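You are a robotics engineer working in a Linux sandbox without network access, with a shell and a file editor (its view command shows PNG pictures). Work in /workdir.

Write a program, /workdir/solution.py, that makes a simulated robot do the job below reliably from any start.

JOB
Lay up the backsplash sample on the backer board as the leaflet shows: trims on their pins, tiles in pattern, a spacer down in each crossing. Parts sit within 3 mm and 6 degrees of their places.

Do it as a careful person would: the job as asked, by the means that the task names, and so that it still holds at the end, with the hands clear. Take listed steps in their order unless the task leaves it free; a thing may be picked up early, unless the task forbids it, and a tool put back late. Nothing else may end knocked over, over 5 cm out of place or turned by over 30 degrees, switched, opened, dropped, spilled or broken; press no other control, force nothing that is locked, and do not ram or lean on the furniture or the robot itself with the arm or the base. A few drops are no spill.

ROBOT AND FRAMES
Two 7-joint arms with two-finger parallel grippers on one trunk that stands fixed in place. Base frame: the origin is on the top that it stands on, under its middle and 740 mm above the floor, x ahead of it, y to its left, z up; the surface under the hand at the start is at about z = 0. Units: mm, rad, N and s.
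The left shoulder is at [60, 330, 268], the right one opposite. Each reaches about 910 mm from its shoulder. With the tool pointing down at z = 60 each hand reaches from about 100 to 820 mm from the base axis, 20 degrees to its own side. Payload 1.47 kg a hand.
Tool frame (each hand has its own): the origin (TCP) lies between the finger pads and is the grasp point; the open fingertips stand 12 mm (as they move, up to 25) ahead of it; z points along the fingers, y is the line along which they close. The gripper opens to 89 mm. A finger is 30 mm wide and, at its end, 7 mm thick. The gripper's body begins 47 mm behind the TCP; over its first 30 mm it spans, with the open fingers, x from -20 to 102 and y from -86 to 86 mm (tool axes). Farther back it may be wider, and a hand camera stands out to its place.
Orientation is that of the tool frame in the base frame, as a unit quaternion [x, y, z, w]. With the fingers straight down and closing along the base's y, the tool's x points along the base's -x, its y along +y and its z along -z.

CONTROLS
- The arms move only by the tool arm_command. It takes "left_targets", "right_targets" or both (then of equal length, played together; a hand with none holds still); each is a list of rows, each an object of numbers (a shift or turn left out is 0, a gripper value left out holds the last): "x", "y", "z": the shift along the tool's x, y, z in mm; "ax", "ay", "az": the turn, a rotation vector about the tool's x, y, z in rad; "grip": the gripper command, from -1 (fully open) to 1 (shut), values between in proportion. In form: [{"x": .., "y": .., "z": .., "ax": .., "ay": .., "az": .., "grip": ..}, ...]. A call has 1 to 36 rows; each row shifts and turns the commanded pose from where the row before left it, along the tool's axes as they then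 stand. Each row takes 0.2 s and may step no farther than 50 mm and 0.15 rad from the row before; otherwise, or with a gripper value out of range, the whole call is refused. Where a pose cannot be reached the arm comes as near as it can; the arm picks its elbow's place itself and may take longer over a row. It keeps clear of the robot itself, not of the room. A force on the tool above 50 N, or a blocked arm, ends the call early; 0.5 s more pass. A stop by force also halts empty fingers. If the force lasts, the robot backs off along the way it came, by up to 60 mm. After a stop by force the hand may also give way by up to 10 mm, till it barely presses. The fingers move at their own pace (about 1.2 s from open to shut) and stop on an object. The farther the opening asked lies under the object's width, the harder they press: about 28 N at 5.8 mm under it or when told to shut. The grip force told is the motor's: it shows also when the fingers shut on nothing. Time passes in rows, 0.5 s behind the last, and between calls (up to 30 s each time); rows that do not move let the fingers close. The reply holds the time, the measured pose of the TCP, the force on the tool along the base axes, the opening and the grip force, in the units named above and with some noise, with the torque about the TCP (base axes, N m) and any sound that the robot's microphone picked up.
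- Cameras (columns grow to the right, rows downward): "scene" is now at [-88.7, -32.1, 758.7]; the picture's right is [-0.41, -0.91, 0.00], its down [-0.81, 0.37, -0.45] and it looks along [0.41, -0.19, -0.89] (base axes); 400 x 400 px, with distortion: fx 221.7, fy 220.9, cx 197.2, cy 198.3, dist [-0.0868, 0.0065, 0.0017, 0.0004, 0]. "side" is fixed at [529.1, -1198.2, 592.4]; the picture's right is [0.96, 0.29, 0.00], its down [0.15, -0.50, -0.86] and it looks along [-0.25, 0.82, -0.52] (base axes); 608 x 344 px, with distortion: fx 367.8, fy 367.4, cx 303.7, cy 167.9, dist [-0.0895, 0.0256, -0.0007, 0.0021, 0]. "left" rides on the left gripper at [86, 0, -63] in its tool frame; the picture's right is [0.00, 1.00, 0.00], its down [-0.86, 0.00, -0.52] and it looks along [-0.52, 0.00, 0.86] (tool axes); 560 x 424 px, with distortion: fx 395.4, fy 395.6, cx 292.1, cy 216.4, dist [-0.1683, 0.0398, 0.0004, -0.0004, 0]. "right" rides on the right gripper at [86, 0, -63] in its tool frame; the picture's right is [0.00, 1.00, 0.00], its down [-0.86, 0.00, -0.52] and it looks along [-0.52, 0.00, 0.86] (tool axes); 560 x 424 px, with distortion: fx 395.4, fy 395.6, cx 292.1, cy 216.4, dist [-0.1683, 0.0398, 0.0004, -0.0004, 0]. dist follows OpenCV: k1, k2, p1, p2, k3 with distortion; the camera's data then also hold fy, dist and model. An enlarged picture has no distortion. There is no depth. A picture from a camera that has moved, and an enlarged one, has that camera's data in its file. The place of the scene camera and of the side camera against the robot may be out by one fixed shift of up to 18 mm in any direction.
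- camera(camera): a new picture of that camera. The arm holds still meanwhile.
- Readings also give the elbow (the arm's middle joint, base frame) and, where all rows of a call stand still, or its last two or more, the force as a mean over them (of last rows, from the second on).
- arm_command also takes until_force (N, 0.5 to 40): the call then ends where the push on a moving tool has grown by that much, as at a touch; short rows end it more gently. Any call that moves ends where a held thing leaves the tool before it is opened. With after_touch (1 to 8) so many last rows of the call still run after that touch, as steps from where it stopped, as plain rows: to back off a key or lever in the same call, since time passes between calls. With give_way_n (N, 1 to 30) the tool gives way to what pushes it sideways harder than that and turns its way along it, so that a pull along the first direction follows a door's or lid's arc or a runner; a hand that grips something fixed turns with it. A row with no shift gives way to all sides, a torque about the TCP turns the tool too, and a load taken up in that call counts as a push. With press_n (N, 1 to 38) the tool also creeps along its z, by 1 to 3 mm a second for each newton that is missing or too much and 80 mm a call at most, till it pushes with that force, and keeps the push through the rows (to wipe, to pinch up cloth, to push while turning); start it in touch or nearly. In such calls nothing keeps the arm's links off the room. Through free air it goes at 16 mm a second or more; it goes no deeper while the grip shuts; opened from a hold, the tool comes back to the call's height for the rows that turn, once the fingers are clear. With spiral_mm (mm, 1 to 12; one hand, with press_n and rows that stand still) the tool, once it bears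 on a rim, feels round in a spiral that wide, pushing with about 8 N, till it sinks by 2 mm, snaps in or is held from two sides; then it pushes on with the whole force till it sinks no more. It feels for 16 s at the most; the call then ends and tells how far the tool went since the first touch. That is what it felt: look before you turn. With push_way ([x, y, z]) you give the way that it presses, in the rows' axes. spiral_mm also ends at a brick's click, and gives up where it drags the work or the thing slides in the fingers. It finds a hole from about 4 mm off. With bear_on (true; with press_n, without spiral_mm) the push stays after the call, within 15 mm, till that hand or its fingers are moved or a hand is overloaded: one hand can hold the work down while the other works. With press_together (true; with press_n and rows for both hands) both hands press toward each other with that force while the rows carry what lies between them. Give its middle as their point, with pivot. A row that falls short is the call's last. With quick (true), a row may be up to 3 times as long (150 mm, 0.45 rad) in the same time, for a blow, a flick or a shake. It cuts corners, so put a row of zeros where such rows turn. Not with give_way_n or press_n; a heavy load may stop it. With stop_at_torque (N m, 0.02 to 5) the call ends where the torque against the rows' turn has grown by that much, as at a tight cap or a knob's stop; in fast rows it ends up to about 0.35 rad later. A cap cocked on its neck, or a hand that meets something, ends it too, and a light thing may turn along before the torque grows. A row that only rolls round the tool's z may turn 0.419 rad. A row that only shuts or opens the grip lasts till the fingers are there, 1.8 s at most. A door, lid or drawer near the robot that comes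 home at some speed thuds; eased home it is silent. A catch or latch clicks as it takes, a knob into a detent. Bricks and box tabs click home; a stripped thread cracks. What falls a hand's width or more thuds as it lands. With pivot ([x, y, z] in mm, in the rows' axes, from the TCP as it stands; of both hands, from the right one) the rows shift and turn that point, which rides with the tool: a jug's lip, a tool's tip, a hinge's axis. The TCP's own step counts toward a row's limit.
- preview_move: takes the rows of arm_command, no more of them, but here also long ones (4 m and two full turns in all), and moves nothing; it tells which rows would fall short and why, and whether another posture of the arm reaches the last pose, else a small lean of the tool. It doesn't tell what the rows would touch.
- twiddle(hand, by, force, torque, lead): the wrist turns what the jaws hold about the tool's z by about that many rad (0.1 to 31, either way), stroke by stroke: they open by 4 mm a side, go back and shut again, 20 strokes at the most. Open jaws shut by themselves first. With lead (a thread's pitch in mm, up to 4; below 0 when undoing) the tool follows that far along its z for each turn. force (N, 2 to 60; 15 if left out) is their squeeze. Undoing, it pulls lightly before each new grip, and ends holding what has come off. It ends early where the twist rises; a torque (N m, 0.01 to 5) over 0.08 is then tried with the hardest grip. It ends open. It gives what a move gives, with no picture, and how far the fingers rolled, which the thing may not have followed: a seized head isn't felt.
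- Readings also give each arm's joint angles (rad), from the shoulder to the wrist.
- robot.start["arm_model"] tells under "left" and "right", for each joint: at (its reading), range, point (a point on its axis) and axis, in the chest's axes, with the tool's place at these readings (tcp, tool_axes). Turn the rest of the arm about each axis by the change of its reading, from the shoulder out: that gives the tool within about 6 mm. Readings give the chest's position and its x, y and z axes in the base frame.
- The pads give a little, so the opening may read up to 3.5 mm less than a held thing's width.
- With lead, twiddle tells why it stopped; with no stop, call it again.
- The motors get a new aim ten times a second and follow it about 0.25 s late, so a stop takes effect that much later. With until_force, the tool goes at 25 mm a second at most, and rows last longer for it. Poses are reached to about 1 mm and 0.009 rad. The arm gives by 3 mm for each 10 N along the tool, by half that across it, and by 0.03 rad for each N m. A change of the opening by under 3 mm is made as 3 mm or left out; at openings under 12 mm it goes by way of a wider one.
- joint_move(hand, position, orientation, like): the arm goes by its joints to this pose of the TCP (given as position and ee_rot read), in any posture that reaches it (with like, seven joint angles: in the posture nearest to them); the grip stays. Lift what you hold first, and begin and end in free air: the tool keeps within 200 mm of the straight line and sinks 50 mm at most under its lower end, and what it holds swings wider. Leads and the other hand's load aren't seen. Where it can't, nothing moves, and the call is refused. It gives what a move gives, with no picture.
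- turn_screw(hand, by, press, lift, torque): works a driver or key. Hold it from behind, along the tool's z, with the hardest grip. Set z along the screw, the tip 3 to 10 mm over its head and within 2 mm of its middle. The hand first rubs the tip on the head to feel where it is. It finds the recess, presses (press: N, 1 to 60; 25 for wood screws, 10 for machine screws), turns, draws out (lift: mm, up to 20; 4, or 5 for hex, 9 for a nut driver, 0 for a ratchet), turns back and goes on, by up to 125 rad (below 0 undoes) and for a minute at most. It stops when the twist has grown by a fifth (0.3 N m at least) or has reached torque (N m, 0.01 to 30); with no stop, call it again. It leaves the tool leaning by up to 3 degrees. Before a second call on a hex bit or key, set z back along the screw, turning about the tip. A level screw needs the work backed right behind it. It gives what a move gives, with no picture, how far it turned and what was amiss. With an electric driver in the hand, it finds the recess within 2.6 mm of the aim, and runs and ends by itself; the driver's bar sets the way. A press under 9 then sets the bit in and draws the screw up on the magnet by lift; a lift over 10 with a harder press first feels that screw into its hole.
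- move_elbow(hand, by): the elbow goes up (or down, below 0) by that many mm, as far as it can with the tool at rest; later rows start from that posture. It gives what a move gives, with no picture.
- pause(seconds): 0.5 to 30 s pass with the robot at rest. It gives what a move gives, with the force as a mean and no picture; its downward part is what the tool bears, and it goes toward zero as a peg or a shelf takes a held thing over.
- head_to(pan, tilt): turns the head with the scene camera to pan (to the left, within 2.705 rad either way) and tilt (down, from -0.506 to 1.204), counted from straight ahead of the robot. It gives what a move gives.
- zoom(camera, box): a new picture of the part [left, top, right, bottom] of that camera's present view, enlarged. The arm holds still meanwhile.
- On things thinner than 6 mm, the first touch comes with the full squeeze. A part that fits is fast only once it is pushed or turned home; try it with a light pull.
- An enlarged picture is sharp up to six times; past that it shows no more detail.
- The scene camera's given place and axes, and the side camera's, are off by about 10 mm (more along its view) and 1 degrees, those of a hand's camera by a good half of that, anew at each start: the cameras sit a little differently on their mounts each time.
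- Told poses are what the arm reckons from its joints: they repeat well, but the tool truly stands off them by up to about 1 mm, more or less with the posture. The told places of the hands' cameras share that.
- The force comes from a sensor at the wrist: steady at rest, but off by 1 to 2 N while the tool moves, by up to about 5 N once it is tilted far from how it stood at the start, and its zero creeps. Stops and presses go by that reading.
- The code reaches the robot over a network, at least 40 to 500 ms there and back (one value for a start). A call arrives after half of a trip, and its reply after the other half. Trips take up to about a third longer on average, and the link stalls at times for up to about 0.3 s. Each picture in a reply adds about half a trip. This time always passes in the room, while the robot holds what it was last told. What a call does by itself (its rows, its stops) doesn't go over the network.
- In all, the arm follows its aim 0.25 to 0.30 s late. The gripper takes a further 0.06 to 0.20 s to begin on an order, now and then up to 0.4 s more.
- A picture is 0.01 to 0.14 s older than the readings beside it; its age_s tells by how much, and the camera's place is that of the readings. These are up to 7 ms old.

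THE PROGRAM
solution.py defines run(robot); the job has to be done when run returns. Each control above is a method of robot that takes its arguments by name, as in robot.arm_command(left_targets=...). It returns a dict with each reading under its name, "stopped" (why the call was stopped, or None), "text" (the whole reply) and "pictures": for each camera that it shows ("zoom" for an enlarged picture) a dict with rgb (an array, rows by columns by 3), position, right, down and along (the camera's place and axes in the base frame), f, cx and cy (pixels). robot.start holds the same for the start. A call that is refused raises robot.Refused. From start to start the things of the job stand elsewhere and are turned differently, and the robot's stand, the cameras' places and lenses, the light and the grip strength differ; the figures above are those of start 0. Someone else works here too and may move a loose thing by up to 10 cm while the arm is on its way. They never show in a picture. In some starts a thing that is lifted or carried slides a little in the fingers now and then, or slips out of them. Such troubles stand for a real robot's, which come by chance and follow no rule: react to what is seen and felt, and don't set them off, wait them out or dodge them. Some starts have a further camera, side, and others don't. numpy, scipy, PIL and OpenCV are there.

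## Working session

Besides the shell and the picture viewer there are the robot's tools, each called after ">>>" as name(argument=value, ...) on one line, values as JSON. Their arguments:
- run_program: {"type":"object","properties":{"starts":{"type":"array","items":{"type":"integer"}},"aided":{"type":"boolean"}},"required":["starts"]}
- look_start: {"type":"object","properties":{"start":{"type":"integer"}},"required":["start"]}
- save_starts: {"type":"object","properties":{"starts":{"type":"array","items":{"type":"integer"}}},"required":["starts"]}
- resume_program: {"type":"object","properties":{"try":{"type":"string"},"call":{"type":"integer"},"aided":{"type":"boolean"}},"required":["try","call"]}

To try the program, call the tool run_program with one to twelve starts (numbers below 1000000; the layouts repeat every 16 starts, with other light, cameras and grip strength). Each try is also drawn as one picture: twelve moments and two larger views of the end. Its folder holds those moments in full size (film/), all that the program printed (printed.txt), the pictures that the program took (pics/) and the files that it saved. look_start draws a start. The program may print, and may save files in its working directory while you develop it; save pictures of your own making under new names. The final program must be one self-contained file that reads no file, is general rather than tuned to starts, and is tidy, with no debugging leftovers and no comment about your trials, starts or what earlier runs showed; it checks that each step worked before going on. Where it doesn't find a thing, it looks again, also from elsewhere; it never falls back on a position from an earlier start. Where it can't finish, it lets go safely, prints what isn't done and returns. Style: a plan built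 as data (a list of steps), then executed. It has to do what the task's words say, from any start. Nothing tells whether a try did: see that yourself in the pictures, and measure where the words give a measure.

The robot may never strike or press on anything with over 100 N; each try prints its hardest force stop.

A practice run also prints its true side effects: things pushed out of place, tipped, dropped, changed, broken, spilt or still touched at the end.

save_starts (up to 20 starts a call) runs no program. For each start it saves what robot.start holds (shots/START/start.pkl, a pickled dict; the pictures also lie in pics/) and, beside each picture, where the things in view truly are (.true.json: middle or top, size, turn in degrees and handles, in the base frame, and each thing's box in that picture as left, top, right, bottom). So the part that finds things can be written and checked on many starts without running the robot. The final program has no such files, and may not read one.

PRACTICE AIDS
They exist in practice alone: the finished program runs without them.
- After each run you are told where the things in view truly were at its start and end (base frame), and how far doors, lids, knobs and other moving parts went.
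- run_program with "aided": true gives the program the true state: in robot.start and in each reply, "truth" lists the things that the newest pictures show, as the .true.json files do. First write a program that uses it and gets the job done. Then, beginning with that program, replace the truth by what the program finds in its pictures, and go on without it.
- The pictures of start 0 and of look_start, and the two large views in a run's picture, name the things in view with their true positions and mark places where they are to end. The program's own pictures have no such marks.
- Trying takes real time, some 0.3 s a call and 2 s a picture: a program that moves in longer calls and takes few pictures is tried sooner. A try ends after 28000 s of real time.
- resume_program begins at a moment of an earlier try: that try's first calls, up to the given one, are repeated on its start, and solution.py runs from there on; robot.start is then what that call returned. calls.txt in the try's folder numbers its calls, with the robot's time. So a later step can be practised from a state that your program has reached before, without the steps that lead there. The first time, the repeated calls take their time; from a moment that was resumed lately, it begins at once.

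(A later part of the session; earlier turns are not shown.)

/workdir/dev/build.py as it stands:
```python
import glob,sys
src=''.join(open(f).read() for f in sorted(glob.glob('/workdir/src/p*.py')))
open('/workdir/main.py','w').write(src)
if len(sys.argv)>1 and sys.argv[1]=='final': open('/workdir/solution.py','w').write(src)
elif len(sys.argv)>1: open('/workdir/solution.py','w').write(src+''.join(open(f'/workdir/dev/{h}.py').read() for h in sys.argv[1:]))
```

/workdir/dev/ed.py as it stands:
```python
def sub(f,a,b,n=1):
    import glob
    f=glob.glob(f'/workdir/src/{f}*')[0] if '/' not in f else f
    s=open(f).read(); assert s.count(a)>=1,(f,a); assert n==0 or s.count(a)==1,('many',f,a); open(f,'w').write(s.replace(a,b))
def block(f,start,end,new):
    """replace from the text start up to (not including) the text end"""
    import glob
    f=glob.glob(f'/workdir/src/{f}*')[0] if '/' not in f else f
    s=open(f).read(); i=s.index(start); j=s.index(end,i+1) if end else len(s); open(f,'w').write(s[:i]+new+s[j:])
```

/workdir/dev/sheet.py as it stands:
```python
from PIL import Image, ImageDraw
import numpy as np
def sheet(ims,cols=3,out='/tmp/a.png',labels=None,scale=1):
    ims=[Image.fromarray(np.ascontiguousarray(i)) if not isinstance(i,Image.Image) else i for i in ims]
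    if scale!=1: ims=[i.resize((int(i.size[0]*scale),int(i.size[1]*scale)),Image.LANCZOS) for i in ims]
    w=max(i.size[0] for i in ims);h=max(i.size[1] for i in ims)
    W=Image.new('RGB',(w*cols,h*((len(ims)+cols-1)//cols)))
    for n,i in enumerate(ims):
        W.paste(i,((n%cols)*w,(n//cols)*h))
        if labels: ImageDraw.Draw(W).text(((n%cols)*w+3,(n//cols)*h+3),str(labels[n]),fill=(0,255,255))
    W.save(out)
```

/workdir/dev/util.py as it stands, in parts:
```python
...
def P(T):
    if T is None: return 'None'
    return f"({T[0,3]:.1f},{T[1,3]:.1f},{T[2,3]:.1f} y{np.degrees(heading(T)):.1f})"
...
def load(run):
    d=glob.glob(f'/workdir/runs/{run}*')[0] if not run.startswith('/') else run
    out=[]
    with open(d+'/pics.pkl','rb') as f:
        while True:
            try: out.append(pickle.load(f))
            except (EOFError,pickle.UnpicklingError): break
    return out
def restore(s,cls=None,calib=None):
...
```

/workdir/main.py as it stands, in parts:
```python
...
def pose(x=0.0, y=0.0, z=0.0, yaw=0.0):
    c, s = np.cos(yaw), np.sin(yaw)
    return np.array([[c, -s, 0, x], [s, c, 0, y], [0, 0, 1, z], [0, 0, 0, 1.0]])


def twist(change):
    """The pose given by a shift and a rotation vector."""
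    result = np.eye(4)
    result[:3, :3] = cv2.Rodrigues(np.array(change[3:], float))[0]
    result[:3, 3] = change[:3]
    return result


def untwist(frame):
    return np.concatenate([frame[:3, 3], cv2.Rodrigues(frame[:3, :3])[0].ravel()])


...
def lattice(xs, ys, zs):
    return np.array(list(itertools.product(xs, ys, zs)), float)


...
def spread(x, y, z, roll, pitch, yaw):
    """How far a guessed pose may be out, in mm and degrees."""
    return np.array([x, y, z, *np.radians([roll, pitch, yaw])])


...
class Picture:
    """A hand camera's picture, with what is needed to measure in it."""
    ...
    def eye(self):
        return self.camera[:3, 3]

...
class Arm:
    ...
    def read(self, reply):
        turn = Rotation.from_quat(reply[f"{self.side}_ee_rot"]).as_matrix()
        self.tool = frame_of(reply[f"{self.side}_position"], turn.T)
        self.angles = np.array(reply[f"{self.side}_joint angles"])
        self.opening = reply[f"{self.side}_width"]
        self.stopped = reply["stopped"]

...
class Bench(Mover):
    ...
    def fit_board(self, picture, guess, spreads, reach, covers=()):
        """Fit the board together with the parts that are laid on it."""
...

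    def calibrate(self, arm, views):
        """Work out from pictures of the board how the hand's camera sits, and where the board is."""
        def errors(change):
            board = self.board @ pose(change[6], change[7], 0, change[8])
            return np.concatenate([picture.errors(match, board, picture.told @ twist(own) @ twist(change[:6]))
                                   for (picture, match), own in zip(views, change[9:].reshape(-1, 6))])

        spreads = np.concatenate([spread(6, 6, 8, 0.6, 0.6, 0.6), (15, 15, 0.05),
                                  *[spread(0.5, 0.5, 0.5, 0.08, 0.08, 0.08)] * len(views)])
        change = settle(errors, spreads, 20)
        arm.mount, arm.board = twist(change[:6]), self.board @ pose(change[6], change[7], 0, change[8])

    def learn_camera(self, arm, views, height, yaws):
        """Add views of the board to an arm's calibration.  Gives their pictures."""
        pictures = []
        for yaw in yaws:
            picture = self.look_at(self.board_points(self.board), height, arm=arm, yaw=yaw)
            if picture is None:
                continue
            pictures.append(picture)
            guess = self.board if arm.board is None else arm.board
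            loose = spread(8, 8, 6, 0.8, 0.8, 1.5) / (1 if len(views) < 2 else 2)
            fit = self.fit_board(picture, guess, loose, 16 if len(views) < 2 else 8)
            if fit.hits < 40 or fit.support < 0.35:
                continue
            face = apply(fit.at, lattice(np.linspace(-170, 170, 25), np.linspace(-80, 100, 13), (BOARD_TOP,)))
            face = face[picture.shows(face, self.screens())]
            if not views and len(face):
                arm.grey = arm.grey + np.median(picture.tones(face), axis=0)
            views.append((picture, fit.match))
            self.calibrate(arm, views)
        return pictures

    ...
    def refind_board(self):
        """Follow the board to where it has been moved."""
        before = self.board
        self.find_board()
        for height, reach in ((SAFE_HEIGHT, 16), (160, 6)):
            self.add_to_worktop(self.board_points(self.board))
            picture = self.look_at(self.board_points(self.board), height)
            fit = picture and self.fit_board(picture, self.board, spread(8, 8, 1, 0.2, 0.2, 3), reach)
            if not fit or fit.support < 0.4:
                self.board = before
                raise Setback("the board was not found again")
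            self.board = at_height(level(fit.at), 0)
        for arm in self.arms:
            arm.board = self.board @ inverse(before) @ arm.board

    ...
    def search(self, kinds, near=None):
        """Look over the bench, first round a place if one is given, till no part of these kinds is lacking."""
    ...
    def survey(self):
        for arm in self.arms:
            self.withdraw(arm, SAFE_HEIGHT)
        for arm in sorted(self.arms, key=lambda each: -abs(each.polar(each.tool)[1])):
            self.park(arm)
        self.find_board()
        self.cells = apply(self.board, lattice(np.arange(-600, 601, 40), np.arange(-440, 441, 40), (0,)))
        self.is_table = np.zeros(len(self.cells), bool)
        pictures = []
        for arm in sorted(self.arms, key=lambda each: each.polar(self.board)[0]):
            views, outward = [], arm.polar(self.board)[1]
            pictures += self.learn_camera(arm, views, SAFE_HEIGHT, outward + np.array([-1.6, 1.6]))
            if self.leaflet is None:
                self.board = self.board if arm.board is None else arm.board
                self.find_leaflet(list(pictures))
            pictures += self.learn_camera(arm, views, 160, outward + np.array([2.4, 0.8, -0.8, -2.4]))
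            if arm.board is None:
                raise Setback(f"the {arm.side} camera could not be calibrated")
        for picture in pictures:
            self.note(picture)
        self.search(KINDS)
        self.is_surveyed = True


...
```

>>> run_program(starts=[240,241,242,244,247,248,249,251])

```text
start 240: the program ran to its end; ended at 440 s after 316 calls; force stops 0; side effects: none; picture: runs/026_start240/film.png
truly, at the start (base frame, mm): backer board middle [301.0, -274.0, 11.0], turned -91.0 degrees; edge trim middle [466.0, -729.0, 6.0], turned 75.0 degrees; edge trim middle [390.0, -641.0, 6.0], turned -98.0 degrees; wall tile middle [197.0, -677.0, 5.0], turned 45.0 degrees; wall tile middle [565.0, 188.0, 5.0], turned 39.0 degrees; wall tile middle [299.0, 120.0, 5.0], turned -84.0 degrees; wall tile middle [505.0, 5.0, 5.0], turned -139.0 degrees; wall tile middle [297.0, -14.0, 5.0], turned -99.0 degrees; wall tile middle [383.0, 140.0, 5.0], turned -82.0 degrees; liner tile middle [409.0, -542.0, 5.0], turned -86.0 degrees; liner tile middle [59.0, -472.0, 5.0], turned 44.0 degrees; liner tile middle [299.0, -547.0, 5.0], turned 150.0 degrees; wall tile middle [152.0, 182.0, 5.0], turned 108.0 degrees; wall tile middle [386.0, -1.0, 5.0], turned -106.0 degrees; wall tile middle [116.0, -33.0, 5.0], turned 180.0 degrees; cross spacer middle [115.0, -120.0, 14.0], turned 1.0 degrees
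truly, at the end (base frame, mm): backer board middle [301.0, -274.0, 11.0], turned -91.0 degrees; edge trim middle [300.0, -443.0, 19.0], turned -91.0 degrees; edge trim middle [308.0, -105.0, 19.0], turned 89.0 degrees; wall tile middle [229.0, -380.0, 17.0], turned 89.0 degrees; wall tile middle [565.0, 188.0, 5.0], turned 39.0 degrees; wall tile middle [299.0, 120.0, 5.0], turned -84.0 degrees; wall tile middle [505.0, 5.0, 5.0], turned -139.0 degrees; wall tile middle [234.0, -164.0, 17.0], turned -91.0 degrees; wall tile middle [383.0, 140.0, 5.0], turned -82.0 degrees; liner tile middle [409.0, -541.0, 5.0], turned -86.0 degrees; liner tile middle [59.0, -472.0, 5.0], turned 44.0 degrees; liner tile middle [299.0, -547.0, 5.0], turned 150.0 degrees; wall tile middle [152.0, 182.0, 5.0], turned 108.0 degrees; wall tile middle [232.0, -274.0, 17.0], turned -91.0 degrees; wall tile middle [116.0, -33.0, 5.0], turned 180.0 degrees; cross spacer middle [115.0, -120.0, 14.0], turned 1.0 degrees
The sample is laid up.
439.5 70 cpu 31 setbacks 5

start 241: the program ran to its end; ended at 496 s after 279 calls; force stops 0; side effects: none; picture: runs/026_start241/film.png
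truly, at the start (base frame, mm): backer board middle [312.0, -190.0, 11.0], turned -90.0 degrees; edge trim middle [309.0, -580.0, 6.0], turned -84.0 degrees; edge trim middle [320.0, -622.0, 6.0], turned -90.0 degrees; wall tile middle [70.0, -163.0, 5.0], turned -163.0 degrees; wall tile middle [506.0, 255.0, 5.0], turned 63.0 degrees; wall tile middle [165.0, 197.0, 5.0], turned 170.0 degrees; wall tile middle [539.0, 67.0, 5.0], turned 173.0 degrees; wall tile middle [179.0, 289.0, 5.0], turned -168.0 degrees; wall tile middle [327.0, 265.0, 5.0], turned -60.0 degrees; liner tile middle [424.0, -492.0, 5.0], turned 106.0 degrees; liner tile middle [358.0, -672.0, 5.0], turned -10.0 degrees; liner tile middle [235.0, -478.0, 5.0], turned 109.0 degrees; wall tile middle [152.0, 95.0, 5.0], turned 171.0 degrees; wall tile middle [290.0, 68.0, 5.0], turned -109.0 degrees; wall tile middle [144.0, -56.0, 5.0], turned -92.0 degrees; cross spacer middle [472.0, -61.0, 14.0], turned -164.0 degrees
truly, at the end (base frame, mm): backer board middle [312.0, -190.0, 11.0], turned -90.0 degrees; edge trim middle [315.0, -21.0, 19.0], turned -90.0 degrees; edge trim middle [339.0, -385.0, 8.0], turned -88.0 degrees; wall tile middle [70.0, -163.0, 5.0], turned -163.0 degrees; wall tile middle [506.0, 255.0, 5.0], turned 63.0 degrees; wall tile middle [165.0, 197.0, 5.0], turned 170.0 degrees; wall tile middle [539.0, 67.0, 5.0], turned 173.0 degrees; wall tile middle [179.0, 289.0, 5.0], turned -168.0 degrees; wall tile middle [327.0, 265.0, 5.0], turned -60.0 degrees; liner tile middle [424.0, -492.0, 5.0], turned 106.0 degrees; liner tile middle [358.0, -672.0, 5.0], turned -10.0 degrees; liner tile middle [235.0, -478.0, 5.0], turned 109.0 degrees; wall tile middle [152.0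, 95.0, 5.0], turned 171.0 degrees; wall tile middle [290.0, 68.0, 5.0], turned -109.0 degrees; wall tile middle [144.0, -56.0, 5.0], turned -92.0 degrees; cross spacer middle [472.0, -61.0, 14.0], turned -164.0 degrees
Stopped: no trim can be brought to its place.
Not done: right trim; left white tile of row 1; right white tile of row 1; middle green tile of row 1
496.1 89 cpu 91 setbacks 13

start 242: the program ran to its end; ended at 300 s after 215 calls; force stops 0; side effects: none; picture: runs/026_start242/film.png
truly, at the start (base frame, mm): backer board middle [307.0, -209.0, 11.0], turned -91.0 degrees; edge trim middle [340.0, -569.0, 6.0], turned -89.0 degrees; edge trim middle [269.0, -608.0, 6.0], turned 90.0 degrees; wall tile middle [245.0, -479.0, 5.0], turned -120.0 degrees; wall tile middle [448.0, 200.0, 5.0], turned -88.0 degrees; wall tile middle [298.0, 203.0, 5.0], turned -100.0 degrees; wall tile middle [563.0, 295.0, 5.0], turned 73.0 degrees; wall tile middle [279.0, 91.0, 5.0], turned 7.0 degrees; wall tile middle [375.0, 217.0, 5.0], turned -88.0 degrees; liner tile middle [462.0, -505.0, 5.0], turned 18.0 degrees; liner tile middle [355.0, -472.0, 5.0], turned -96.0 degrees; liner tile middle [107.0, -457.0, 5.0], turned -94.0 degrees; wall tile middle [191.0, 261.0, 5.0], turned -68.0 degrees; wall tile middle [412.0, 68.0, 5.0], turned -64.0 degrees; wall tile middle [140.0, -22.0, 5.0], turned 89.0 degrees; cross spacer middle [472.0, -41.0, 14.0], turned -98.0 degrees
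truly, at the end (base frame, mm): backer board middle [307.0, -209.0, 11.0], turned -91.0 degrees; edge trim middle [312.0, -40.0, 19.0], turned -91.0 degrees; edge trim middle [306.0, -378.0, 19.0], turned 89.0 degrees; wall tile middle [235.0, -316.0, 17.0], turned -91.0 degrees; wall tile middle [448.0, 200.0, 5.0], turned -88.0 degrees; wall tile middle [298.0, 203.0, 5.0], turned -100.0 degrees; wall tile middle [563.0, 295.0, 5.0], turned 73.0 degrees; wall tile middle [279.0, 91.0, 5.0], turned 7.0 degrees; wall tile middle [375.0, 217.0, 5.0], turned -88.0 degrees; liner tile middle [462.0, -505.0, 5.0], turned 18.0 degrees; liner tile middle [355.0, -472.0, 5.0], turned -96.0 degrees; liner tile middle [107.0, -457.0, 5.0], turned -94.0 degrees; wall tile middle [191.0, 261.0, 5.0], turned -68.0 degrees; wall tile middle [237.0, -207.0, 17.0], turned -91.0 degrees; wall tile middle [239.0, -99.0, 17.0], turned 89.0 degrees; cross spacer middle [472.0, -41.0, 14.0], turned -98.0 degrees
The sample is laid up.
299.8 54 cpu 21 setbacks 2

start 244: the program ran to its end; ended at 2111 s after 1311 calls; force stops 0; side effects: none; picture: runs/026_start244/film.png
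truly, at the start (base frame, mm): backer board middle [312.0, -290.0, 11.0], turned -90.0 degrees; edge trim middle [223.0, -714.0, 6.0], turned -93.0 degrees; edge trim middle [261.0, -773.0, 6.0], turned 100.0 degrees; wall tile middle [154.0, -538.0, 5.0], turned -19.0 degrees; wall tile middle [112.0, -5.0, 5.0], turned -66.0 degrees; wall tile middle [300.0, 180.0, 5.0], turned 83.0 degrees; wall tile middle [452.0, -27.0, 5.0], turned -99.0 degrees; wall tile middle [241.0, -19.0, 5.0], turned -110.0 degrees; wall tile middle [460.0, 181.0, 5.0], turned -143.0 degrees; liner tile middle [478.0, -621.0, 5.0], turned -68.0 degrees; liner tile middle [356.0, -581.0, 5.0], turned -89.0 degrees; liner tile middle [255.0, -585.0, 5.0], turned -101.0 degrees; wall tile middle [168.0, 135.0, 5.0], turned 55.0 degrees; wall tile middle [335.0, -2.0, 5.0], turned -91.0 degrees; wall tile middle [97.0, -158.0, 5.0], turned -39.0 degrees; cross spacer middle [537.0, 6.0, 14.0], turned 108.0 degrees
truly, at the end (base frame, mm): backer board middle [312.0, -290.0, 11.0], turned -90.0 degrees; edge trim middle [315.0, -121.0, 19.0], turned -90.0 degrees; edge trim middle [315.0, -459.0, 19.0], turned -90.0 degrees; wall tile middle [242.0, -397.0, 17.0], turned -90.0 degrees; wall tile middle [243.0, -290.0, 17.0], turned 90.0 degrees; wall tile middle [300.0, 180.0, 5.0], turned 83.0 degrees; wall tile middle [451.0, -27.0, 5.0], turned -100.0 degrees; wall tile middle [243.0, -182.0, 17.0], turned -90.0 degrees; wall tile middle [455.0, 188.0, 5.0], turned -142.0 degrees; liner tile middle [478.0, -621.0, 5.0], turned -68.0 degrees; liner tile middle [356.0, -581.0, 5.0], turned -89.0 degrees; liner tile middle [255.0, -585.0, 5.0], turned -101.0 degrees; wall tile middle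 [168.0, 135.0, 5.0], turned 55.0 degrees; wall tile middle [394.0, 31.0, 5.0], turned -96.0 degrees; wall tile middle [97.0, -158.0, 5.0], turned -39.0 degrees; cross spacer middle [537.0, 6.0, 14.0], turned 108.0 degrees
The sample is laid up.
2110.7 512 cpu 170 setbacks 22

start 247: the program ran to its end; ended at 341 s after 235 calls; force stops 0; side effects: none; picture: runs/026_start247/film.png
truly, at the start (base frame, mm): backer board middle [280.0, -385.0, 11.0], turned -88.0 degrees; edge trim middle [190.0, -825.0, 6.0], turned 113.0 degrees; edge trim middle [8.0, -577.0, 6.0], turned 150.0 degrees; wall tile middle [258.0, -707.0, 5.0], turned 177.0 degrees; wall tile middle [465.0, 52.0, 5.0], turned 92.0 degrees; wall tile middle [290.0, 24.0, 5.0], turned -80.0 degrees; wall tile middle [453.0, -160.0, 5.0], turned -94.0 degrees; wall tile middle [579.0, -68.0, 5.0], turned -164.0 degrees; wall tile middle [366.0, 20.0, 5.0], turned -93.0 degrees; liner tile middle [442.0, -572.0, 5.0], turned -91.0 degrees; liner tile middle [486.0, -787.0, 5.0], turned 3.0 degrees; liner tile middle [399.0, -863.0, 5.0], turned -163.0 degrees; wall tile middle [129.0, 62.0, 5.0], turned 10.0 degrees; wall tile middle [333.0, -115.0, 5.0], turned -92.0 degrees; wall tile middle [62.0, -173.0, 5.0], turned 176.0 degrees; cross spacer middle [444.0, -309.0, 14.0], turned 142.0 degrees
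truly, at the end (base frame, mm): backer board middle [280.0, -385.0, 11.0], turned -88.0 degrees; edge trim middle [277.0, -217.0, 19.0], turned 92.0 degrees; edge trim middle [288.0, -554.0, 19.0], turned 92.0 degrees; wall tile middle [214.0, -496.0, 17.0], turned 92.0 degrees; wall tile middle [465.0, 52.0, 5.0], turned 92.0 degrees; wall tile middle [207.0, -279.0, 17.0], turned -88.0 degrees; wall tile middle [453.0, -160.0, 5.0], turned -94.0 degrees; wall tile middle [579.0, -68.0, 5.0], turned -164.0 degrees; wall tile middle [366.0, 20.0, 5.0], turned -93.0 degrees; liner tile middle [442.0, -572.0, 5.0], turned -91.0 degrees; liner tile middle [486.0, -787.0, 5.0], turned 3.0 degrees; liner tile middle [399.0, -863.0, 5.0], turned -163.0 degrees; wall tile middle [129.0, 62.0, 5.0], turned 10.0 degrees; wall tile middle [210.0, -388.0, 17.0], turned -88.0 degrees; wall tile middle [62.0, -173.0, 5.0], turned 176.0 degrees; cross spacer middle [444.0, -309.0, 14.0], turned 142.0 degrees
The sample is laid up.
341.1 55 cpu 19 setbacks 3

start 248: the program ran to its end; ended at 445 s after 303 calls; force stops 0; side effects: none; picture: runs/026_start248/film.png
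truly, at the start (base frame, mm): backer board middle [310.0, -278.0, 11.0], turned -92.0 degrees; edge trim middle [223.0, -760.0, 6.0], turned -92.0 degrees; edge trim middle [216.0, -675.0, 6.0], turned -99.0 degrees; wall tile middle [217.0, -550.0, 5.0], turned -93.0 degrees; wall tile middle [555.0, 171.0, 5.0], turned 12.0 degrees; wall tile middle [263.0, 98.0, 5.0], turned -79.0 degrees; wall tile middle [600.0, 57.0, 5.0], turned -137.0 degrees; wall tile middle [10.0, -135.0, 5.0], turned -120.0 degrees; wall tile middle [366.0, 183.0, 5.0], turned 93.0 degrees; liner tile middle [499.0, -628.0, 5.0], turned -101.0 degrees; liner tile middle [400.0, -591.0, 5.0], turned -10.0 degrees; liner tile middle [29.0, -471.0, 5.0], turned 74.0 degrees; wall tile middle [77.0, 135.0, 5.0], turned -58.0 degrees; wall tile middle [416.0, 6.0, 5.0], turned -83.0 degrees; wall tile middle [302.0, -34.0, 5.0], turned 2.0 degrees; cross spacer middle [503.0, 8.0, 14.0], turned 81.0 degrees
truly, at the end (base frame, mm): backer board middle [310.0, -278.0, 11.0], turned -92.0 degrees; edge trim middle [307.0, -446.0, 19.0], turned -92.0 degrees; edge trim middle [319.0, -109.0, 19.0], turned -92.0 degrees; wall tile middle [216.0, -549.0, 5.0], turned -92.0 degrees; wall tile middle [555.0, 171.0, 5.0], turned 12.0 degrees; wall tile middle [244.0, -167.0, 17.0], turned -92.0 degrees; wall tile middle [600.0, 57.0, 5.0], turned -137.0 degrees; wall tile middle [10.0, -135.0, 5.0], turned -120.0 degrees; wall tile middle [366.0, 183.0, 5.0], turned 93.0 degrees; liner tile middle [499.0, -628.0, 5.0], turned -101.0 degrees; liner tile middle [400.0, -591.0, 5.0], turned -10.0 degrees; liner tile middle [29.0, -471.0, 5.0], turned 74.0 degrees; wall tile middle [77.0, 135.0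, 5.0], turned -58.0 degrees; wall tile middle [241.0, -276.0, 17.0], turned -92.0 degrees; wall tile middle [237.0, -384.0, 17.0], turned 88.0 degrees; cross spacer middle [503.0, 8.0, 14.0], turned 81.0 degrees
The sample is laid up.
444.8 72 cpu 34 setbacks 6

start 249: the program ran to its end; ended at 390 s after 282 calls; force stops 0; side effects: none; picture: runs/026_start249/film.png
truly, at the start (base frame, mm): backer board middle [312.0, -290.0, 11.0], turned -90.0 degrees; edge trim middle [235.0, -704.0, 6.0], turned -89.0 degrees; edge trim middle [267.0, -771.0, 6.0], turned 107.0 degrees; wall tile middle [215.0, -567.0, 5.0], turned -77.0 degrees; wall tile middle [568.0, 155.0, 5.0], turned 24.0 degrees; wall tile middle [135.0, -11.0, 5.0], turned -98.0 degrees; wall tile middle [450.0, 0.0, 5.0], turned -98.0 degrees; wall tile middle [440.0, 129.0, 5.0], turned 120.0 degrees; wall tile middle [586.0, 29.0, 5.0], turned -55.0 degrees; liner tile middle [445.0, -586.0, 5.0], turned -80.0 degrees; liner tile middle [336.0, -597.0, 5.0], turned 147.0 degrees; liner tile middle [12.0, -495.0, 5.0], turned -84.0 degrees; wall tile middle [168.0, 118.0, 5.0], turned 177.0 degrees; wall tile middle [303.0, 41.0, 5.0], turned -80.0 degrees; wall tile middle [215.0, -35.0, 5.0], turned -86.0 degrees; cross spacer middle [472.0, -171.0, 14.0], turned -131.0 degrees
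truly, at the end (base frame, mm): backer board middle [312.0, -290.0, 11.0], turned -90.0 degrees; edge trim middle [316.0, -121.0, 19.0], turned 90.0 degrees; edge trim middle [315.0, -459.0, 19.0], turned 90.0 degrees; wall tile middle [215.0, -567.0, 5.0], turned -77.0 degrees; wall tile middle [568.0, 155.0, 5.0], turned 24.0 degrees; wall tile middle [242.0, -398.0, 17.0], turned -90.0 degrees; wall tile middle [450.0, 0.0, 5.0], turned -98.0 degrees; wall tile middle [440.0, 129.0, 5.0], turned 120.0 degrees; wall tile middle [586.0, 29.0, 5.0], turned -55.0 degrees; liner tile middle [445.0, -586.0, 5.0], turned -80.0 degrees; liner tile middle [336.0, -597.0, 5.0], turned 147.0 degrees; liner tile middle [12.0, -495.0, 5.0], turned -84.0 degrees; wall tile middle [168.0, 118.0, 5.0], turned 177.0 degrees; wall tile middle [243.0, -290.0, 17.0], turned -90.0 degrees; wall tile middle [243.0, -182.0, 17.0], turned -90.0 degrees; cross spacer middle [472.0, -171.0, 14.0], turned -131.0 degrees
The sample is laid up.
389.7 67 cpu 29 setbacks 6

start 251: the program ran to its end; ended at 523 s after 359 calls; force stops 0; side effects: none; picture: runs/026_start251/film.png
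truly, at the start (base frame, mm): backer board middle [301.0, -298.0, 11.0], turned -88.0 degrees; edge trim middle [298.0, -692.0, 6.0], turned -91.0 degrees; edge trim middle [287.0, -760.0, 6.0], turned 111.0 degrees; wall tile middle [145.0, -611.0, 5.0], turned 169.0 degrees; wall tile middle [447.0, 163.0, 5.0], turned -91.0 degrees; wall tile middle [296.0, 133.0, 5.0], turned -100.0 degrees; wall tile middle [455.0, -4.0, 5.0], turned -80.0 degrees; wall tile middle [611.0, 40.0, 5.0], turned 86.0 degrees; wall tile middle [377.0, 104.0, 5.0], turned -87.0 degrees; liner tile middle [342.0, -585.0, 5.0], turned -115.0 degrees; liner tile middle [502.0, -643.0, 5.0], turned -87.0 degrees; liner tile middle [125.0, -479.0, 5.0], turned -102.0 degrees; wall tile middle [88.0, 110.0, 5.0], turned -128.0 degrees; wall tile middle [376.0, -19.0, 5.0], turned -89.0 degrees; wall tile middle [101.0, -140.0, 5.0], turned -77.0 degrees; cross spacer middle [537.0, -9.0, 14.0], turned -97.0 degrees
truly, at the end (base frame, mm): backer board middle [301.0, -298.0, 11.0], turned -88.0 degrees; edge trim middle [296.0, -128.0, 19.0], turned -87.0 degrees; edge trim middle [312.0, -466.0, 19.0], turned -87.0 degrees; wall tile middle [145.0, -611.0, 5.0], turned 169.0 degrees; wall tile middle [447.0, 163.0, 5.0], turned -91.0 degrees; wall tile middle [296.0, 133.0, 5.0], turned -100.0 degrees; wall tile middle [455.0, -4.0, 5.0], turned -80.0 degrees; wall tile middle [611.0, 40.0, 5.0], turned 86.0 degrees; wall tile middle [377.0, 104.0, 5.0], turned -87.0 degrees; liner tile middle [342.0, -585.0, 5.0], turned -115.0 degrees; liner tile middle [502.0, -643.0, 5.0], turned -87.0 degrees; liner tile middle [125.0, -479.0, 5.0], turned -102.0 degrees; wall tile middle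 [236.0, -408.0, 17.0], turned -88.0 degrees; wall tile middle [232.0, -301.0, 17.0], turned -87.0 degrees; wall tile middle [227.0, -193.0, 17.0], turned -87.0 degrees; cross spacer middle [537.0, -9.0, 14.0], turned -97.0 degrees
The sample is laid up.
523.2 81 cpu 46 setbacks 8
```

```bash
cd /workdir && for s in 241 244; do echo "--- $s"; W=190 dev/L 026_start$s | grep -a "=====\|SETBACK\|INJECT\|pick_up\|drag \|move_aside\|drag_clear\|REFOUND" | cut -c1-130 | head -64; done
```

```text
--- 241
[ 117.1 c64] pick_up trim (309.7,-580.9,0.0 y6.1) hold (5.0,-0.0,27.1 y0.0) w 15.9
[ 120.9 c65] INJECT drop trim (122.3,126.4,72.3 y93.0)
[ 124.3 c68] SETBACK the trim slipped out
[ 138.8 c80] pick_up trim (413.4,-312.4,11.2 y8.2) hold (5.0,0.0,27.2 y-0.0) w 15.9
[ 142.3 c81] INJECT drop trim (-162.4,7.8,72.0 y90.9)
[ 145.6 c84] SETBACK the trim slipped out
[ 157.4 c96] pick_up trim (315.5,-52.6,12.0 y179.4) hold (-5.0,0.0,27.0 y180.0) w 15.9
[ 160.9 c97] INJECT drop trim (-153.9,2.7,72.6 y179.6)
[ 164.2 c100] SETBACK the trim slipped out
[ 178.7 c112] pick_up trim (316.2,-40.5,12.2 y90.0 tilt-5.5,-0.7) hold (5.0,-0.1,30.7 y0.0) w 16.3
[ 189.3 c121] lay ===== left trim: (-169.6,3.1,12.0 y90.2) misfit 0.24 [cpu 1.76]
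[ 203.7 c132] pick_up trim (320.7,-622.5,0.0 y0.2) hold (5.0,0.0,26.8 y0.0) w 15.9
[ 206.9 c133] INJECT drop trim (185.3,32.1,71.5 y90.1)
[ 210.1 c136] SETBACK the trim slipped out
[ 219.9 c144] move_aside -> False
[ 219.9 c144] drag_clear -> False [cpu 2.62]
[ 219.9 c144] SETBACK no trim can be brought to its place
[ 243.3 c158] move_aside -> False
[ 243.3 c158] drag_clear -> False [cpu 2.64]
[ 243.3 c158] SETBACK no trim can be brought to its place
[ 277.6 c175] move_aside -> False
[ 277.6 c175] drag_clear -> False [cpu 2.57]
[ 277.6 c175] SETBACK no trim can be brought to its place
[ 312.9 c192] move_aside -> False
[ 312.9 c192] drag_clear -> False [cpu 2.79]
[ 312.9 c192] SETBACK no trim can be brought to its place
[ 347.4 c209] move_aside -> False
[ 347.4 c209] drag_clear -> False [cpu 2.56]
[ 347.4 c209] SETBACK no trim can be brought to its place
[ 381.8 c226] move_aside -> False
[ 381.8 c226] drag_clear -> False [cpu 2.49]
[ 381.8 c226] SETBACK no trim can be brought to its place
[ 416.7 c243] move_aside -> False
[ 416.7 c243] drag_clear -> False [cpu 2.57]
[ 416.7 c243] SETBACK no trim can be brought to its place
[ 451.6 c260] move_aside -> False
[ 451.6 c260] drag_clear -> False [cpu 2.38]
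[ 451.6 c260] SETBACK no trim can be brought to its place
[ 487.8 c277] move_aside -> False
[ 487.8 c277] drag_clear -> False [cpu 2.57]
[ 487.8 c277] SETBACK no trim can be brought to its place
--- 244
[ 115.7 c62] pick_up trim (223.0,-714.4,0.0 y176.9) hold (-5.0,-0.0,27.2 y180.0) w 16.0
[ 122.4 c63] INJECT drop trim (-168.0,18.5,71.8 y90.0)
[ 125.7 c66] SETBACK the trim slipped out
[ 139.6 c78] pick_up trim (326.0,-122.0,20.2 y0.2 tilt-2.9,0.3) hold (5.0,-0.0,30.1 y0.0) w 16.0
[ 141.0 c79] INJECT drop trim (-169.9,7.0,56.6 y90.1)
[ 144.5 c82] SETBACK the trim slipped out
[ 150.4 c87] lay ===== left trim: (-169.4,3.2,12.0 y90.3) misfit 0.30
[ 169.4 c100] pick_up trim (260.9,-773.1,0.0 y10.4) hold (5.0,0.0,26.9 y0.0) w 16.0
[ 173.3 c101] INJECT drop trim (179.2,23.1,71.9 y90.9)
[ 176.8 c104] SETBACK the trim slipped out
[ 198.7 c120] pick_up trim (334.1,-507.1,0.0 y1.9) hold (5.0,0.0,26.8 y-0.0) w 16.0 [cpu 1.14]
[ 200.3 c121] INJECT drop trim (169.5,7.9,53.6 y89.9)
[ 203.9 c124] SETBACK the trim slipped out
[ 215.5 c131] lay ===== right trim: (168.7,3.0,12.0 y90.0) misfit 0.71
[ 233.9 c143] pick_up white tile (241.7,-19.3,0.0 y69.8) hold (0.0,0.0,24.9 y180.0) w 50.2
[ 254.3 c162] lay ===== left white tile of row 1: (-108.6,-69.5,12.0 y0.2) misfit 0.62
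[ 269.3 c174] pick_up white tile (154.3,-539.0,0.0 y161.3) hold (0.0,0.0,24.5 y-0.0) w 50.2
[ 299.4 c200] lay ===== right white tile of row 1: (107.4,-69.8,12.0 y0.2) misfit 0.80
[ 316.6 c213] SETBACK the green tile is not where it was
[ 322.7 c217] SETBACK the board is not where it was
[ 441.4 c293] refind_board REFOUND (313.2,-290.6,0.0 y-89.9) [cpu 10.89]
[ 469.6 c313] SETBACK a finger met something on its way down
[ 475.5 c317] SETBACK the board is not where it was
[ 595.9 c396] refind_board REFOUND (313.1,-290.8,0.0 y-89.9) [cpu 10.94]
[ 625.4 c415] SETBACK a finger met something on its way down
[ 630.5 c419] SETBACK the board is not where it was
[ 788.2 c509] refind_board REFOUND (313.3,-290.6,0.0 y-89.9) [cpu 12.80]
[ 816.2 c527] SETBACK a finger met something on its way down
[ 821.4 c531] SETBACK the board is not where it was
[ 996.0 c633] refind_board REFOUND (313.2,-290.6,0.0 y-90.0) [cpu 14.74]
[1025.0 c653] SETBACK a finger met something on its way down
[1029.8 c657] SETBACK the board is not where it was
[1319.0 c821] refind_board REFOUND (313.2,-290.6,0.0 y-89.9) [cpu 23.79]
[1345.7 c841] SETBACK a finger met something on its way down
[1351.6 c845] SETBACK the board is not where it was
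[1580.1 c980] refind_board REFOUND (313.0,-290.8,0.0 y-89.9) [cpu 19.19]
[1608.9 c999] pick_up green tile (437.6,176.0,0.0 y34.6) hold (0.0,0.0,24.6 y180.0) w 50.2
[1610.5 c1000] SETBACK the left hand did not get where it was sent
[1617.7 c1004] SETBACK the board is not where it was
[1782.2 c1107] refind_board REFOUND (313.0,-290.9,0.0 y-89.9) [cpu 15.33]
[1801.3 c1119] SETBACK a green tile lies otherwise than it seemed
[1806.9 c1122] SETBACK the board is not where it was
[1940.7 c1202] refind_board REFOUND (313.2,-290.9,0.0 y-89.9) [cpu 12.25]
[1977.3 c1226] SETBACK a finger met something on its way down
[1983.4 c1230] SETBACK the board is not where it was
[2043.7 c1264] refind_board REFOUND (312.9,-290.9,0.0 y-89.9) [cpu 5.45]
[2065.6 c1281] pick_up green tile (113.6,-4.5,0.0 y114.4) hold (15.0,-0.0,24.3 y180.0) w 50.2
[2096.2 c1303] lay ===== middle green tile of row 1: (-0.2,-69.0,12.0 y0.1) misfit 0.93
```

```bash
cd /workdir && W=230 dev/L 026_start244 0 110 | grep -a "fit_board\|calibrate\|spot\|enter" | cut -c1-220; W=200 dev/L 026_start244 305 325
```

```text
[ 21.3 c10] enter 250 routes -> left cost -12.0 (191.7,-30.0,350.0 y180.0)
[ 21.3 c11] spot_board #1 (305.7,-300.7,0.0 y-90.7) 0.67
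[ 23.5 c12] enter 250 routes -> left cost -10.3 (181.4,-152.5,350.0 y150.0)
[ 23.5 c13] spot_board #2 (309.7,-294.4,0.0 y-90.7) 0.99
[ 35.5 c18] enter 250 routes -> right cost -12.0 (390.3,-419.5,350.0 y-49.2)
[ 35.5 c19] fit_board #3 hits 589/593 pin191 d [ 1.06 -6.47 -7.11 -0.35 0.03 -0.72]
[ 35.5 c19] calibrate right [ 0.69 -2.48 6.95 -0.05 -0.29 -0.17] board (312.3,-291.0,0.0 y-90.0) res [0.12]
[ 39.1 c20] enter 246 routes -> right cost -12.0 (253.7,-146.1,350.0 y134.2)
[ 39.1 c21] fit_board #4 hits 641/646 pin184 d [ 0.97 -0.3 0.01 -0.45 -0.18 0.04]
[ 39.1 c21] calibrate right [ 1.47 -1.84 7.32 0.06 -0.52 -0.4 ] board (312.7,-290.5,0.0 y-89.9) res [0.36, 0.43]
[ 41.3 c22] enter 250 routes -> right cost -11.9 (284.1,-169.0,160.0 y111.3)
[ 41.3 c23] fit_board #5 hits 487/491 pin134 d [-0.78 0.31 0.39 -0.31 -0.06 -0.03]
[ 41.3 c23] calibrate right [ 0.28 -2.02 7.06 0.08 -0.43 -0.78] board (313.1,-290.7,0.0 y-89.5) res [0.54, 0.15, 0.78]
[ 43.2 c24] enter 250 routes -> right cost -11.6 (320.7,-279.0,160.0 y88.3)
[ 43.2 c25] fit_board #6 hits 449/453 pin145 d [ 0.52 -0.69 -0.58 0.02 0.02 -0. ]
[ 43.2 c25] calibrate right [ 1.37 -2. 7.31 0.07 -0.57 -0.55] board (313.1,-290.5,0.0 y-89.8) res [0.48, 0.18, 0.87, 0.19]
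[ 46.1 c26] enter 250 routes -> right cost -12.0 (320.7,-389.0,160.0 y-20.5)
[ 46.1 c27] fit_board #7 hits 391/393 pin133 d [-0.99 0.87 0.04 0.22 0.22 -0.05]
[ 46.1 c27] calibrate right [ 0.98 -2.27 7.27 0.03 -0.53 -0.5 ] board (312.8,-290.5,0.0 y-89.8) res [0.69, 0.17, 1.0, 0.23, 0.16]
[ 49.1 c28] enter 250 routes -> right cost -11.8 (320.7,-315.7,160.0 y-95.0)
[ 49.1 c29] fit_board #8 hits 465/466 pin139 d [ 0.35 0.38 -0.08 0.28 -0.07 0.02]
[ 49.1 c29] calibrate right [ 0.95 -2.19 7.34 0.03 -0.51 -0.44] board (312.7,-290.6,0.0 y-89.9) res [0.65, 0.26, 1.08, 0.38, 0.15, 0.61]
[ 62.3 c34] enter 210 routes -> left cost -10.4 (259.1,-209.0,350.0 y166.1)
[ 62.3 c35] fit_board #9 hits 636/636 pin189 d [11.97 -1.99 -4.44 0.1 -0.97 0.53]
[ 62.3 c35] calibrate left [ 0.38 0.63 4.28 0.98 0.07 -0.01] board (301.3,-290.1,0.0 y-90.4) res [0.18]
[ 68.7 c36] enter 235 routes -> left cost -12.0 (395.7,-140.7,350.0 y41.0)
[ 68.7 c37] fit_board #10 hits 250/593 pin85 d [-10.44 -19.71 2.6 -0.11 0.6 0.04]
[ 68.7 c37] calibrate left [ 6.18 -7.49 -1.53 0.73 0.28 -0.14] board (294.2,-281.3,0.0 y-90.2) res [1.54, 1.05]
[ 70.5 c38] enter 250 routes -> left cost -11.9 (357.4,-205.7,160.0 y52.5)
[ 70.5 c39] fit_board #11 hits 197/498 pin82 d [-0.32 -5.43 -1.02 -0.36 0.35 0.17]
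[ 70.5 c39] calibrate left [11.23 -8.9 -1.53 0.58 -0.39 0.61] board (292.7,-279.2,0.0 y-91.2) res [1.87, 0.81, 1.03]
[ 72.7 c40] enter 250 routes -> left cost -11.8 (284.1,-242.4,160.0 y12.4)
[ 72.7 c41] fit_board #12 hits 62/346 pin3 d [ 3.85 -1.21 -0.16 0.07 0.09 0.02]
[ 76.5 c42] enter 235 routes -> left cost -11.9 (284.1,-242.4,160.0 y-113.7)
[ 76.5 c43] fit_board #13 hits 265/423 pin11 d [-1.49 -2.46 -1.26 0.5 -0.07 0.14]
[ 76.5 c43] calibrate left [13.36 -9.28 -1.15 0.58 -0.57 1.15] board (293.2,-279.0,0.0 y-91.8) res [0.86, 1.05, 1.07, 3.07]
[ 79.4 c44] enter 239 routes -> left cost -12.0 (320.7,-242.4,160.0 y171.8)
[ 79.4 c45] fit_board #14 hits 484/497 pin128 d [ 2.02 1.36 -0.31 0.09 -0.31 0.09]
[ 79.4 c45] calibrate left [13.12 -8.52 -1.05 0.7 -0.57 1.27] board (292.8,-278.6,0.0 y-91.9) res [0.89, 1.17, 0.75, 3.98, 0.65]
[ 90.9 c46] enter 246 routes -> left cost -11.9 (237.3,-87.3,315.0 y-30.0)
[ 101.3 c51] enter 250 routes -> right cost -12.0 (237.3,-712.3,315.0 y-90.0)
[ 108.1 c55] enter 48 routes -> right cost 2.5 (229.3,-714.6,100.0 y-3.0) (229.3,-714.6,26.8 y-3.0) (229.3,-714.6,71.8 y-3.0) (320.5,-121.1,71.8 y0.1) (320.5,-121.1,53.8 y0.1) (320.5,-121.1,38.8 y0.1)
[ 109.7 c58] enter 24 routes -> right cost 2.5 (228.5,-715.0,100.0 y-3.1) (228.5,-715.0,26.8 y-3.1) (228.5,-715.0,71.8 y-3.1) (320.5,-121.1,71.8 y0.1) (320.5,-121.1,53.8 y0.1) (320.5,-121.1,38.8 y0.1)
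[ 313.4 c208] enter 96 routes -> left cost 1.0 (336.4,-1.8,100.0 y-91.6) (336.4,-1.8,24.1 y-91.6) (336.4,-1.8,69.1 y-91.6) (257.8,-290.6,69.1 y-89.9) (257.8,-290.6,51.1 y-89.9) (257.8,-290.6,36.1 y-89
[ 313.4 c209] picture #50 left
[ 313.4 c209] note wanted (324.9,-22.3,0.0 y86.6) #50 green:3 white:3 blue :3 trim:0 space:7
[ 315.3 c211] enter 32 routes -> left cost 0.9 (324.9,-22.3,100.0 y-93.4) (324.9,-22.3,24.1 y-93.4) (324.9,-22.3,69.1 y-93.4) (257.8,-290.6,69.1 y-89.9) (257.8,-290.6,51.1 y-89.9) (257.8,-290.6,36.1 y
[ 316.6 c213] picture #51 left
[ 316.6 c213] SETBACK the green tile is not where it was
[ 322.7 c216] enter 246 routes -> left cost -11.8 (338.0,-249.2,170.0 y0.0)
[ 322.7 c217] picture #52 left
[ 322.7 c217] fit_board #52 hits 113/861 pin16 d [ 2.6 0.57 -0.52 -0.13 0.15 -0.03]
[ 322.7 c217] SETBACK the board is not where it was
```

```bash
cd /workdir && python3 - <<'E'
import glob,re,numpy as np
S=[];out=[]
for d in sorted(glob.glob('runs/0[12]*')):
    try: L=open(d+'/log.txt',errors='ignore').read().split('] survey')[0].split('\n')
    except: continue
    f=[(int(m[1]),int(m[2])) for l in L if (m:=re.search(r'fit_board #\d+ hits (\d+)/(\d+)',l))]
    c={}
    for l in L:
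        m=re.search(r'calibrate (\w+) \[(.*?)\] board \((.*?),(.*?),.* y(.*?)\) res \[(.*?)\]',l)
        if m: c[m[1]]=(np.array(m[2].split(),float),np.array([m[3],m[4],m[5]],float),[float(x) for x in m[6].split(',')])
    if len(c)<2: continue
    S+=[a/b for a,b in f if b]
    out.append((d[5:],round(min(a/b for a,b in f if b),2),min(a for a,b in f),(c['left'][1]-c['right'][1]).round(1),max(max(v[2]) for v in c.values()),np.abs([v[0] for v in c.values()]).max(0).round(1)))
print(np.percentile(S,[0,1,2,5,10,50]))
for o in out:
    if o[1]<0.9 or np.abs(o[3]).max()>1.2 or o[4]>1.2: print(*o)
print(len(out), np.max([o[5] for o in out if '244' not in o[0]],0))
E
```

```text
[0.17919075 0.86615772 0.88318792 0.93443164 0.95615694 0.99324131]
010_start103 0.86 256 [0.4 0.3 0.1] 0.66 [9.3 5.8 9.4 0.2 0.4 0.7]
012_start200 0.95 400 [-1.7 -0.7 -0.4] 0.69 [9.4 5.7 7.3 0.4 0.2 0.2]
012_start202 0.88 279 [ 1.3 -1.4 -0.6] 1.23 [7.8 6.6 8.4 0.2 0.4 0.2]
012_start206 0.97 315 [ 1.5  0.4 -0.1] 0.83 [ 6.6  2.4 11.3  0.6  0.5  0.4]
012_start207 0.97 294 [1.8 0.2 0.2] 0.43 [0.9 5.6 2.1 0.5 0.1 0.4]
016_start208 0.88 402 [-1.3 -0.4  0. ] 0.66 [ 4.1  4.9 11.2  0.5  0.4  0.4]
016_start211 0.98 323 [ 0.1 -1.4  0.1] 0.57 [ 5.3  5.  19.2  0.3  0.2  0.6]
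017_start213 0.87 321 [-0.6  1.4 -0.1] 1.45 [5.8 3.  7.6 0.5 0.6 0.5]
020_start213 0.87 320 [-0.4  1.2  0.2] 1.06 [5.3 2.6 7.6 0.5 0.7 0.4]
020_start221 0.96 289 [ 1.3 -0.3 -0.1] 0.62 [4.9 4.3 7.9 0.4 0.1 0.2]
021_start0 0.93 254 [-0.6  1.5 -0.2] 0.63 [ 4.7  4.1 13.7  0.1  0.   0.2]
021_start3 0.96 317 [ 0.2  1.3 -0.2] 0.4 [1.3 0.6 0.6 0.3 0.1 0.4]
021_start6 0.99 316 [ 0.3 -1.4 -0.2] 0.37 [0.9 3.9 9.6 0.5 0.5 0.2]
022_start213 0.87 322 [-0.5  1.4  0.1] 0.75 [5.  2.6 7.5 0.5 0.7 0.3]
022_start224 0.94 297 [-1.1  0.4 -0.2] 1.38 [3.7 1.1 1.6 0.6 0.3 0.2]
022_start232 0.96 365 [ 1.3  1.8 -0.3] 0.89 [ 3.4  5.  11.9  0.2  0.9  0.2]
022_start234 0.89 429 [ 1.2 -1.2 -0.2] 0.87 [ 1.5  0.9 14.1  0.2  0.2  0.8]
022_start235 0.93 404 [ 0.2 -1.3  0. ] 0.67 [2.2 1.8 3.7 0.1 0.3 0.2]
023_start0 0.94 255 [-0.3  1.3 -0.1] 0.65 [ 4.5  4.  13.6  0.1  0.1  0.2]
023_start10 0.86 270 [-0.3  0.3 -0.7] 0.96 [2.6 5.2 8.6 0.3 0.4 0.4]
023_start3 0.95 318 [ 0.1  1.4 -0.2] 0.37 [1.2 0.7 0.6 0.3 0.1 0.4]
023_start6 0.98 315 [ 0.1 -1.4 -0.2] 0.56 [1.  3.9 9.6 0.5 0.6 0.1]
024_start224 0.92 443 [-1.3  0.2 -0.4] 0.77 [3.  1.3 1.6 0.6 0.4 0.3]
025_start224 0.91 289 [-1.1  0.6 -0.1] 1.21 [3.  1.  1.5 0.5 0.4 0.5]
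026_start240 0.93 310 [1.5 0.3 0. ] 1.0 [ 3.5 10.   4.8  0.5  0.2  0.2]
026_start244 0.18 62 [-19.9  12.   -2. ] 3.98 [13.1  8.5  7.3  0.7  0.6  1.3]
026_start248 0.98 394 [ 0.8 -1.5 -0.3] 0.56 [3.8 1.8 6.2 0.2 0.6 0.8]
026_start249 0.98 287 [-1.6 -0.5  0. ] 0.37 [1.1 1.7 6.1 0.3 0.4 0.4]
52 [ 9.5 10.  19.2  0.7  0.9  0.8]
```

```bash
cd /workdir && export OMP_NUM_THREADS=1; python3 - <<'E'
import sys; sys.path.insert(0,'dev')
from ed import *
sub('p6','''    def calibrate(self, arm, views):''','''    def locate_board(self, picture, guess, spreads, reach):
        """Fit the board from a rough guess, and from others round it if that does not agree well."""
        fits = []
        for shift in sorted(lattice(*[(-1.3 * reach, 0, 1.3 * reach)] * 2, (0,)), key=norm):
            fit = self.fit_board(picture, pose(*shift) @ guess, spreads, reach)
            fits.append(self.fit_board(picture, fit.at, spreads, reach / 2) if fit.support < 0.85 else fit)
            if fits[-1].support > 0.85:
                break
        return max(fits, key=lambda each: each.merit)

    def calibrate(self, arm, views):''')
sub('p6','''            fit = self.fit_board(picture, guess, loose, 16 if len(views) < 2 else 8)
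            if fit.hits < 40 or fit.support < 0.35:''','''            fit = self.locate_board(picture, guess, loose, 16 if len(views) < 2 else 10)
            if fit.hits < 100 or fit.support < 0.7:''')
sub('p6','fit = picture and self.fit_board(picture, self.board, spread(8, 8, 1, 0.2, 0.2, 3), reach)','fit = picture and self.locate_board(picture, self.board, spread(8, 8, 1, 0.2, 0.2, 3), reach)')
sub('p6','''            pictures += self.learn_camera(arm, views, 160, outward + np.array([2.4, 0.8, -0.8, -2.4]))
            if arm.board is None:
                raise''','''            for height in (160, 230, 160):
                pictures += self.learn_camera(arm, views, height, outward + np.array([2.4, 0.8, -0.8, -2.4]))
                if len(views) > 3:
                    break
            else:
                raise''')
E
python3 dev/build.py; cat > /tmp/t.py <<'E'
import sys; sys.path.insert(0,'/workdir/dev')
from util import *
# replay the calibration with extra mount errors
rng=np.random.default_rng(1)
for run,side in (('026_start244','left'),('026_start244','right'),('026_start240','left'),('026_start249','right')):
  L=[s for s in load(run) if s['n']<=15]; 
  S=[s for s in L if s['side']==side and s['n']>=3][:6] if run!='026_start249' else [s for s in L if s['side']==side][-6:]
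  for trial in range(4):
    b,_=restore(L[-1]); b.loose=[]; arm=b.arms[side=='right']; arm.mount=np.eye(4); arm.board=None
    err=np.eye(4) if trial==0 else twist(rng.normal(size=6)*(6,6,8,.012,.012,.012))
    pics=[]
    for s in S:
        arm.tool,arm.opening=s['tool'],s['opening']; p=Picture(dict(s['shot'],rgb=cv2.imdecode(s['png'],1)),arm); p.told=p.told@err; pics.append(p)
    it=iter(pics); b.look_at=lambda *a,**k: next(it,None); views=[]; t=time.process_time()
    b.learn_camera(arm,views,350,range(6))
    print(run[-3:],side,(untwist(err)*(1,1,1,57,57,57)).round(1),len(views),(untwist(err@arm.mount)*(1,1,1,57.3,57.3,57.3)).round(2),P(arm.board),'%.1f'%(time.process_time()-t))
E
python3 /tmp/t.py
```

```text
244 left [0. 0. 0. 0. 0. 0.] 6 [ 0.8   8.64  9.57  0.58  0.29 -0.11] (312.2,-291.0,0.0 y-90.3) 0.6
244 left [ 2.1  4.9  2.6 -0.9  0.6  0.3] 6 [ 0.8   8.63  9.57  0.57  0.3  -0.11] (312.2,-291.0,0.0 y-90.3) 0.3
244 left [-3.2  3.5  2.9  0.2  0.   0.4] 6 [ 0.89  8.66  9.57  0.58  0.27 -0.06] (312.2,-291.0,0.0 y-90.4) 0.4
244 left [-4.4 -1.  -3.9  0.4  0.  -0.2] 6 [ 0.7   8.63  9.56  0.58  0.32 -0.16] (312.3,-291.0,0.0 y-90.3) 0.6
244 right [0. 0. 0. 0. 0. 0.] 6 [ 0.95 -2.19  7.34  0.03 -0.51 -0.44] (312.7,-290.6,0.0 y-89.9) 0.3
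244 right [-4.7 -1.5  0.1 -0.2  0.9  0.7] 6 [ 0.94 -2.2   7.34  0.03 -0.5  -0.43] (312.7,-290.6,0.0 y-89.9) 0.3
244 right [-16.3 -11.3  -1.4  -0.3   0.1   0.1] 6 [ 0.8  -2.24  7.32  0.03 -0.48 -0.47] (312.7,-290.6,0.0 y-89.8) 0.5
244 right [12.7 -6.7 -3.   1.4  0.4  0.5] 6 [ 1.13 -2.16  7.35  0.04 -0.53 -0.39] (312.7,-290.6,0.0 y-89.9) 0.7
240 left [0. 0. 0. 0. 0. 0.] 6 [ 2.92  2.04 -4.79  0.51 -0.18 -0.13] (303.1,-273.8,0.0 y-91.0) 0.3
240 left [-3.1 -9.9  1.3  0.1 -0.8 -0.5] 6 [ 2.92  1.99 -4.79  0.5  -0.18 -0.15] (303.1,-273.8,0.0 y-91.0) 0.6
240 left [-0.4 -5.7 -0.8  0.1  0.  -0.3] 6 [ 2.8   1.98 -4.81  0.51 -0.15 -0.18] (303.1,-273.8,0.0 y-91.0) 0.3
240 left [ 3.6  5.3  2.6 -0.6  0.5 -0.3] 6 [ 2.77  1.99 -4.81  0.5  -0.14 -0.2 ] (303.1,-273.8,0.0 y-90.9) 0.6
249 right [0. 0. 0. 0. 0. 0.] 6 [-1.14 -1.67  2.12 -0.14  0.4  -0.09] (311.6,-290.3,0.0 y-89.9) 0.3
249 right [ 5.3 -6.4  7.3 -0.  -0.9 -0.2] 6 [-0.92 -1.66  2.14 -0.14  0.37 -0.03] (311.6,-290.3,0.0 y-89.9) 0.3
249 right [ 0.3  1.6 -7.9 -0.8  0.1 -0.3] 6 [-1.3  -1.7   2.11 -0.14  0.43 -0.14] (311.6,-290.3,0.0 y-89.8) 0.4
249 right [  1.4   4.6 -13.2   0.2   0.8  -0.2] 6 [-1.42 -1.69  2.09 -0.13  0.45 -0.17] (311.6,-290.3,0.0 y-89.8) 0.4
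```

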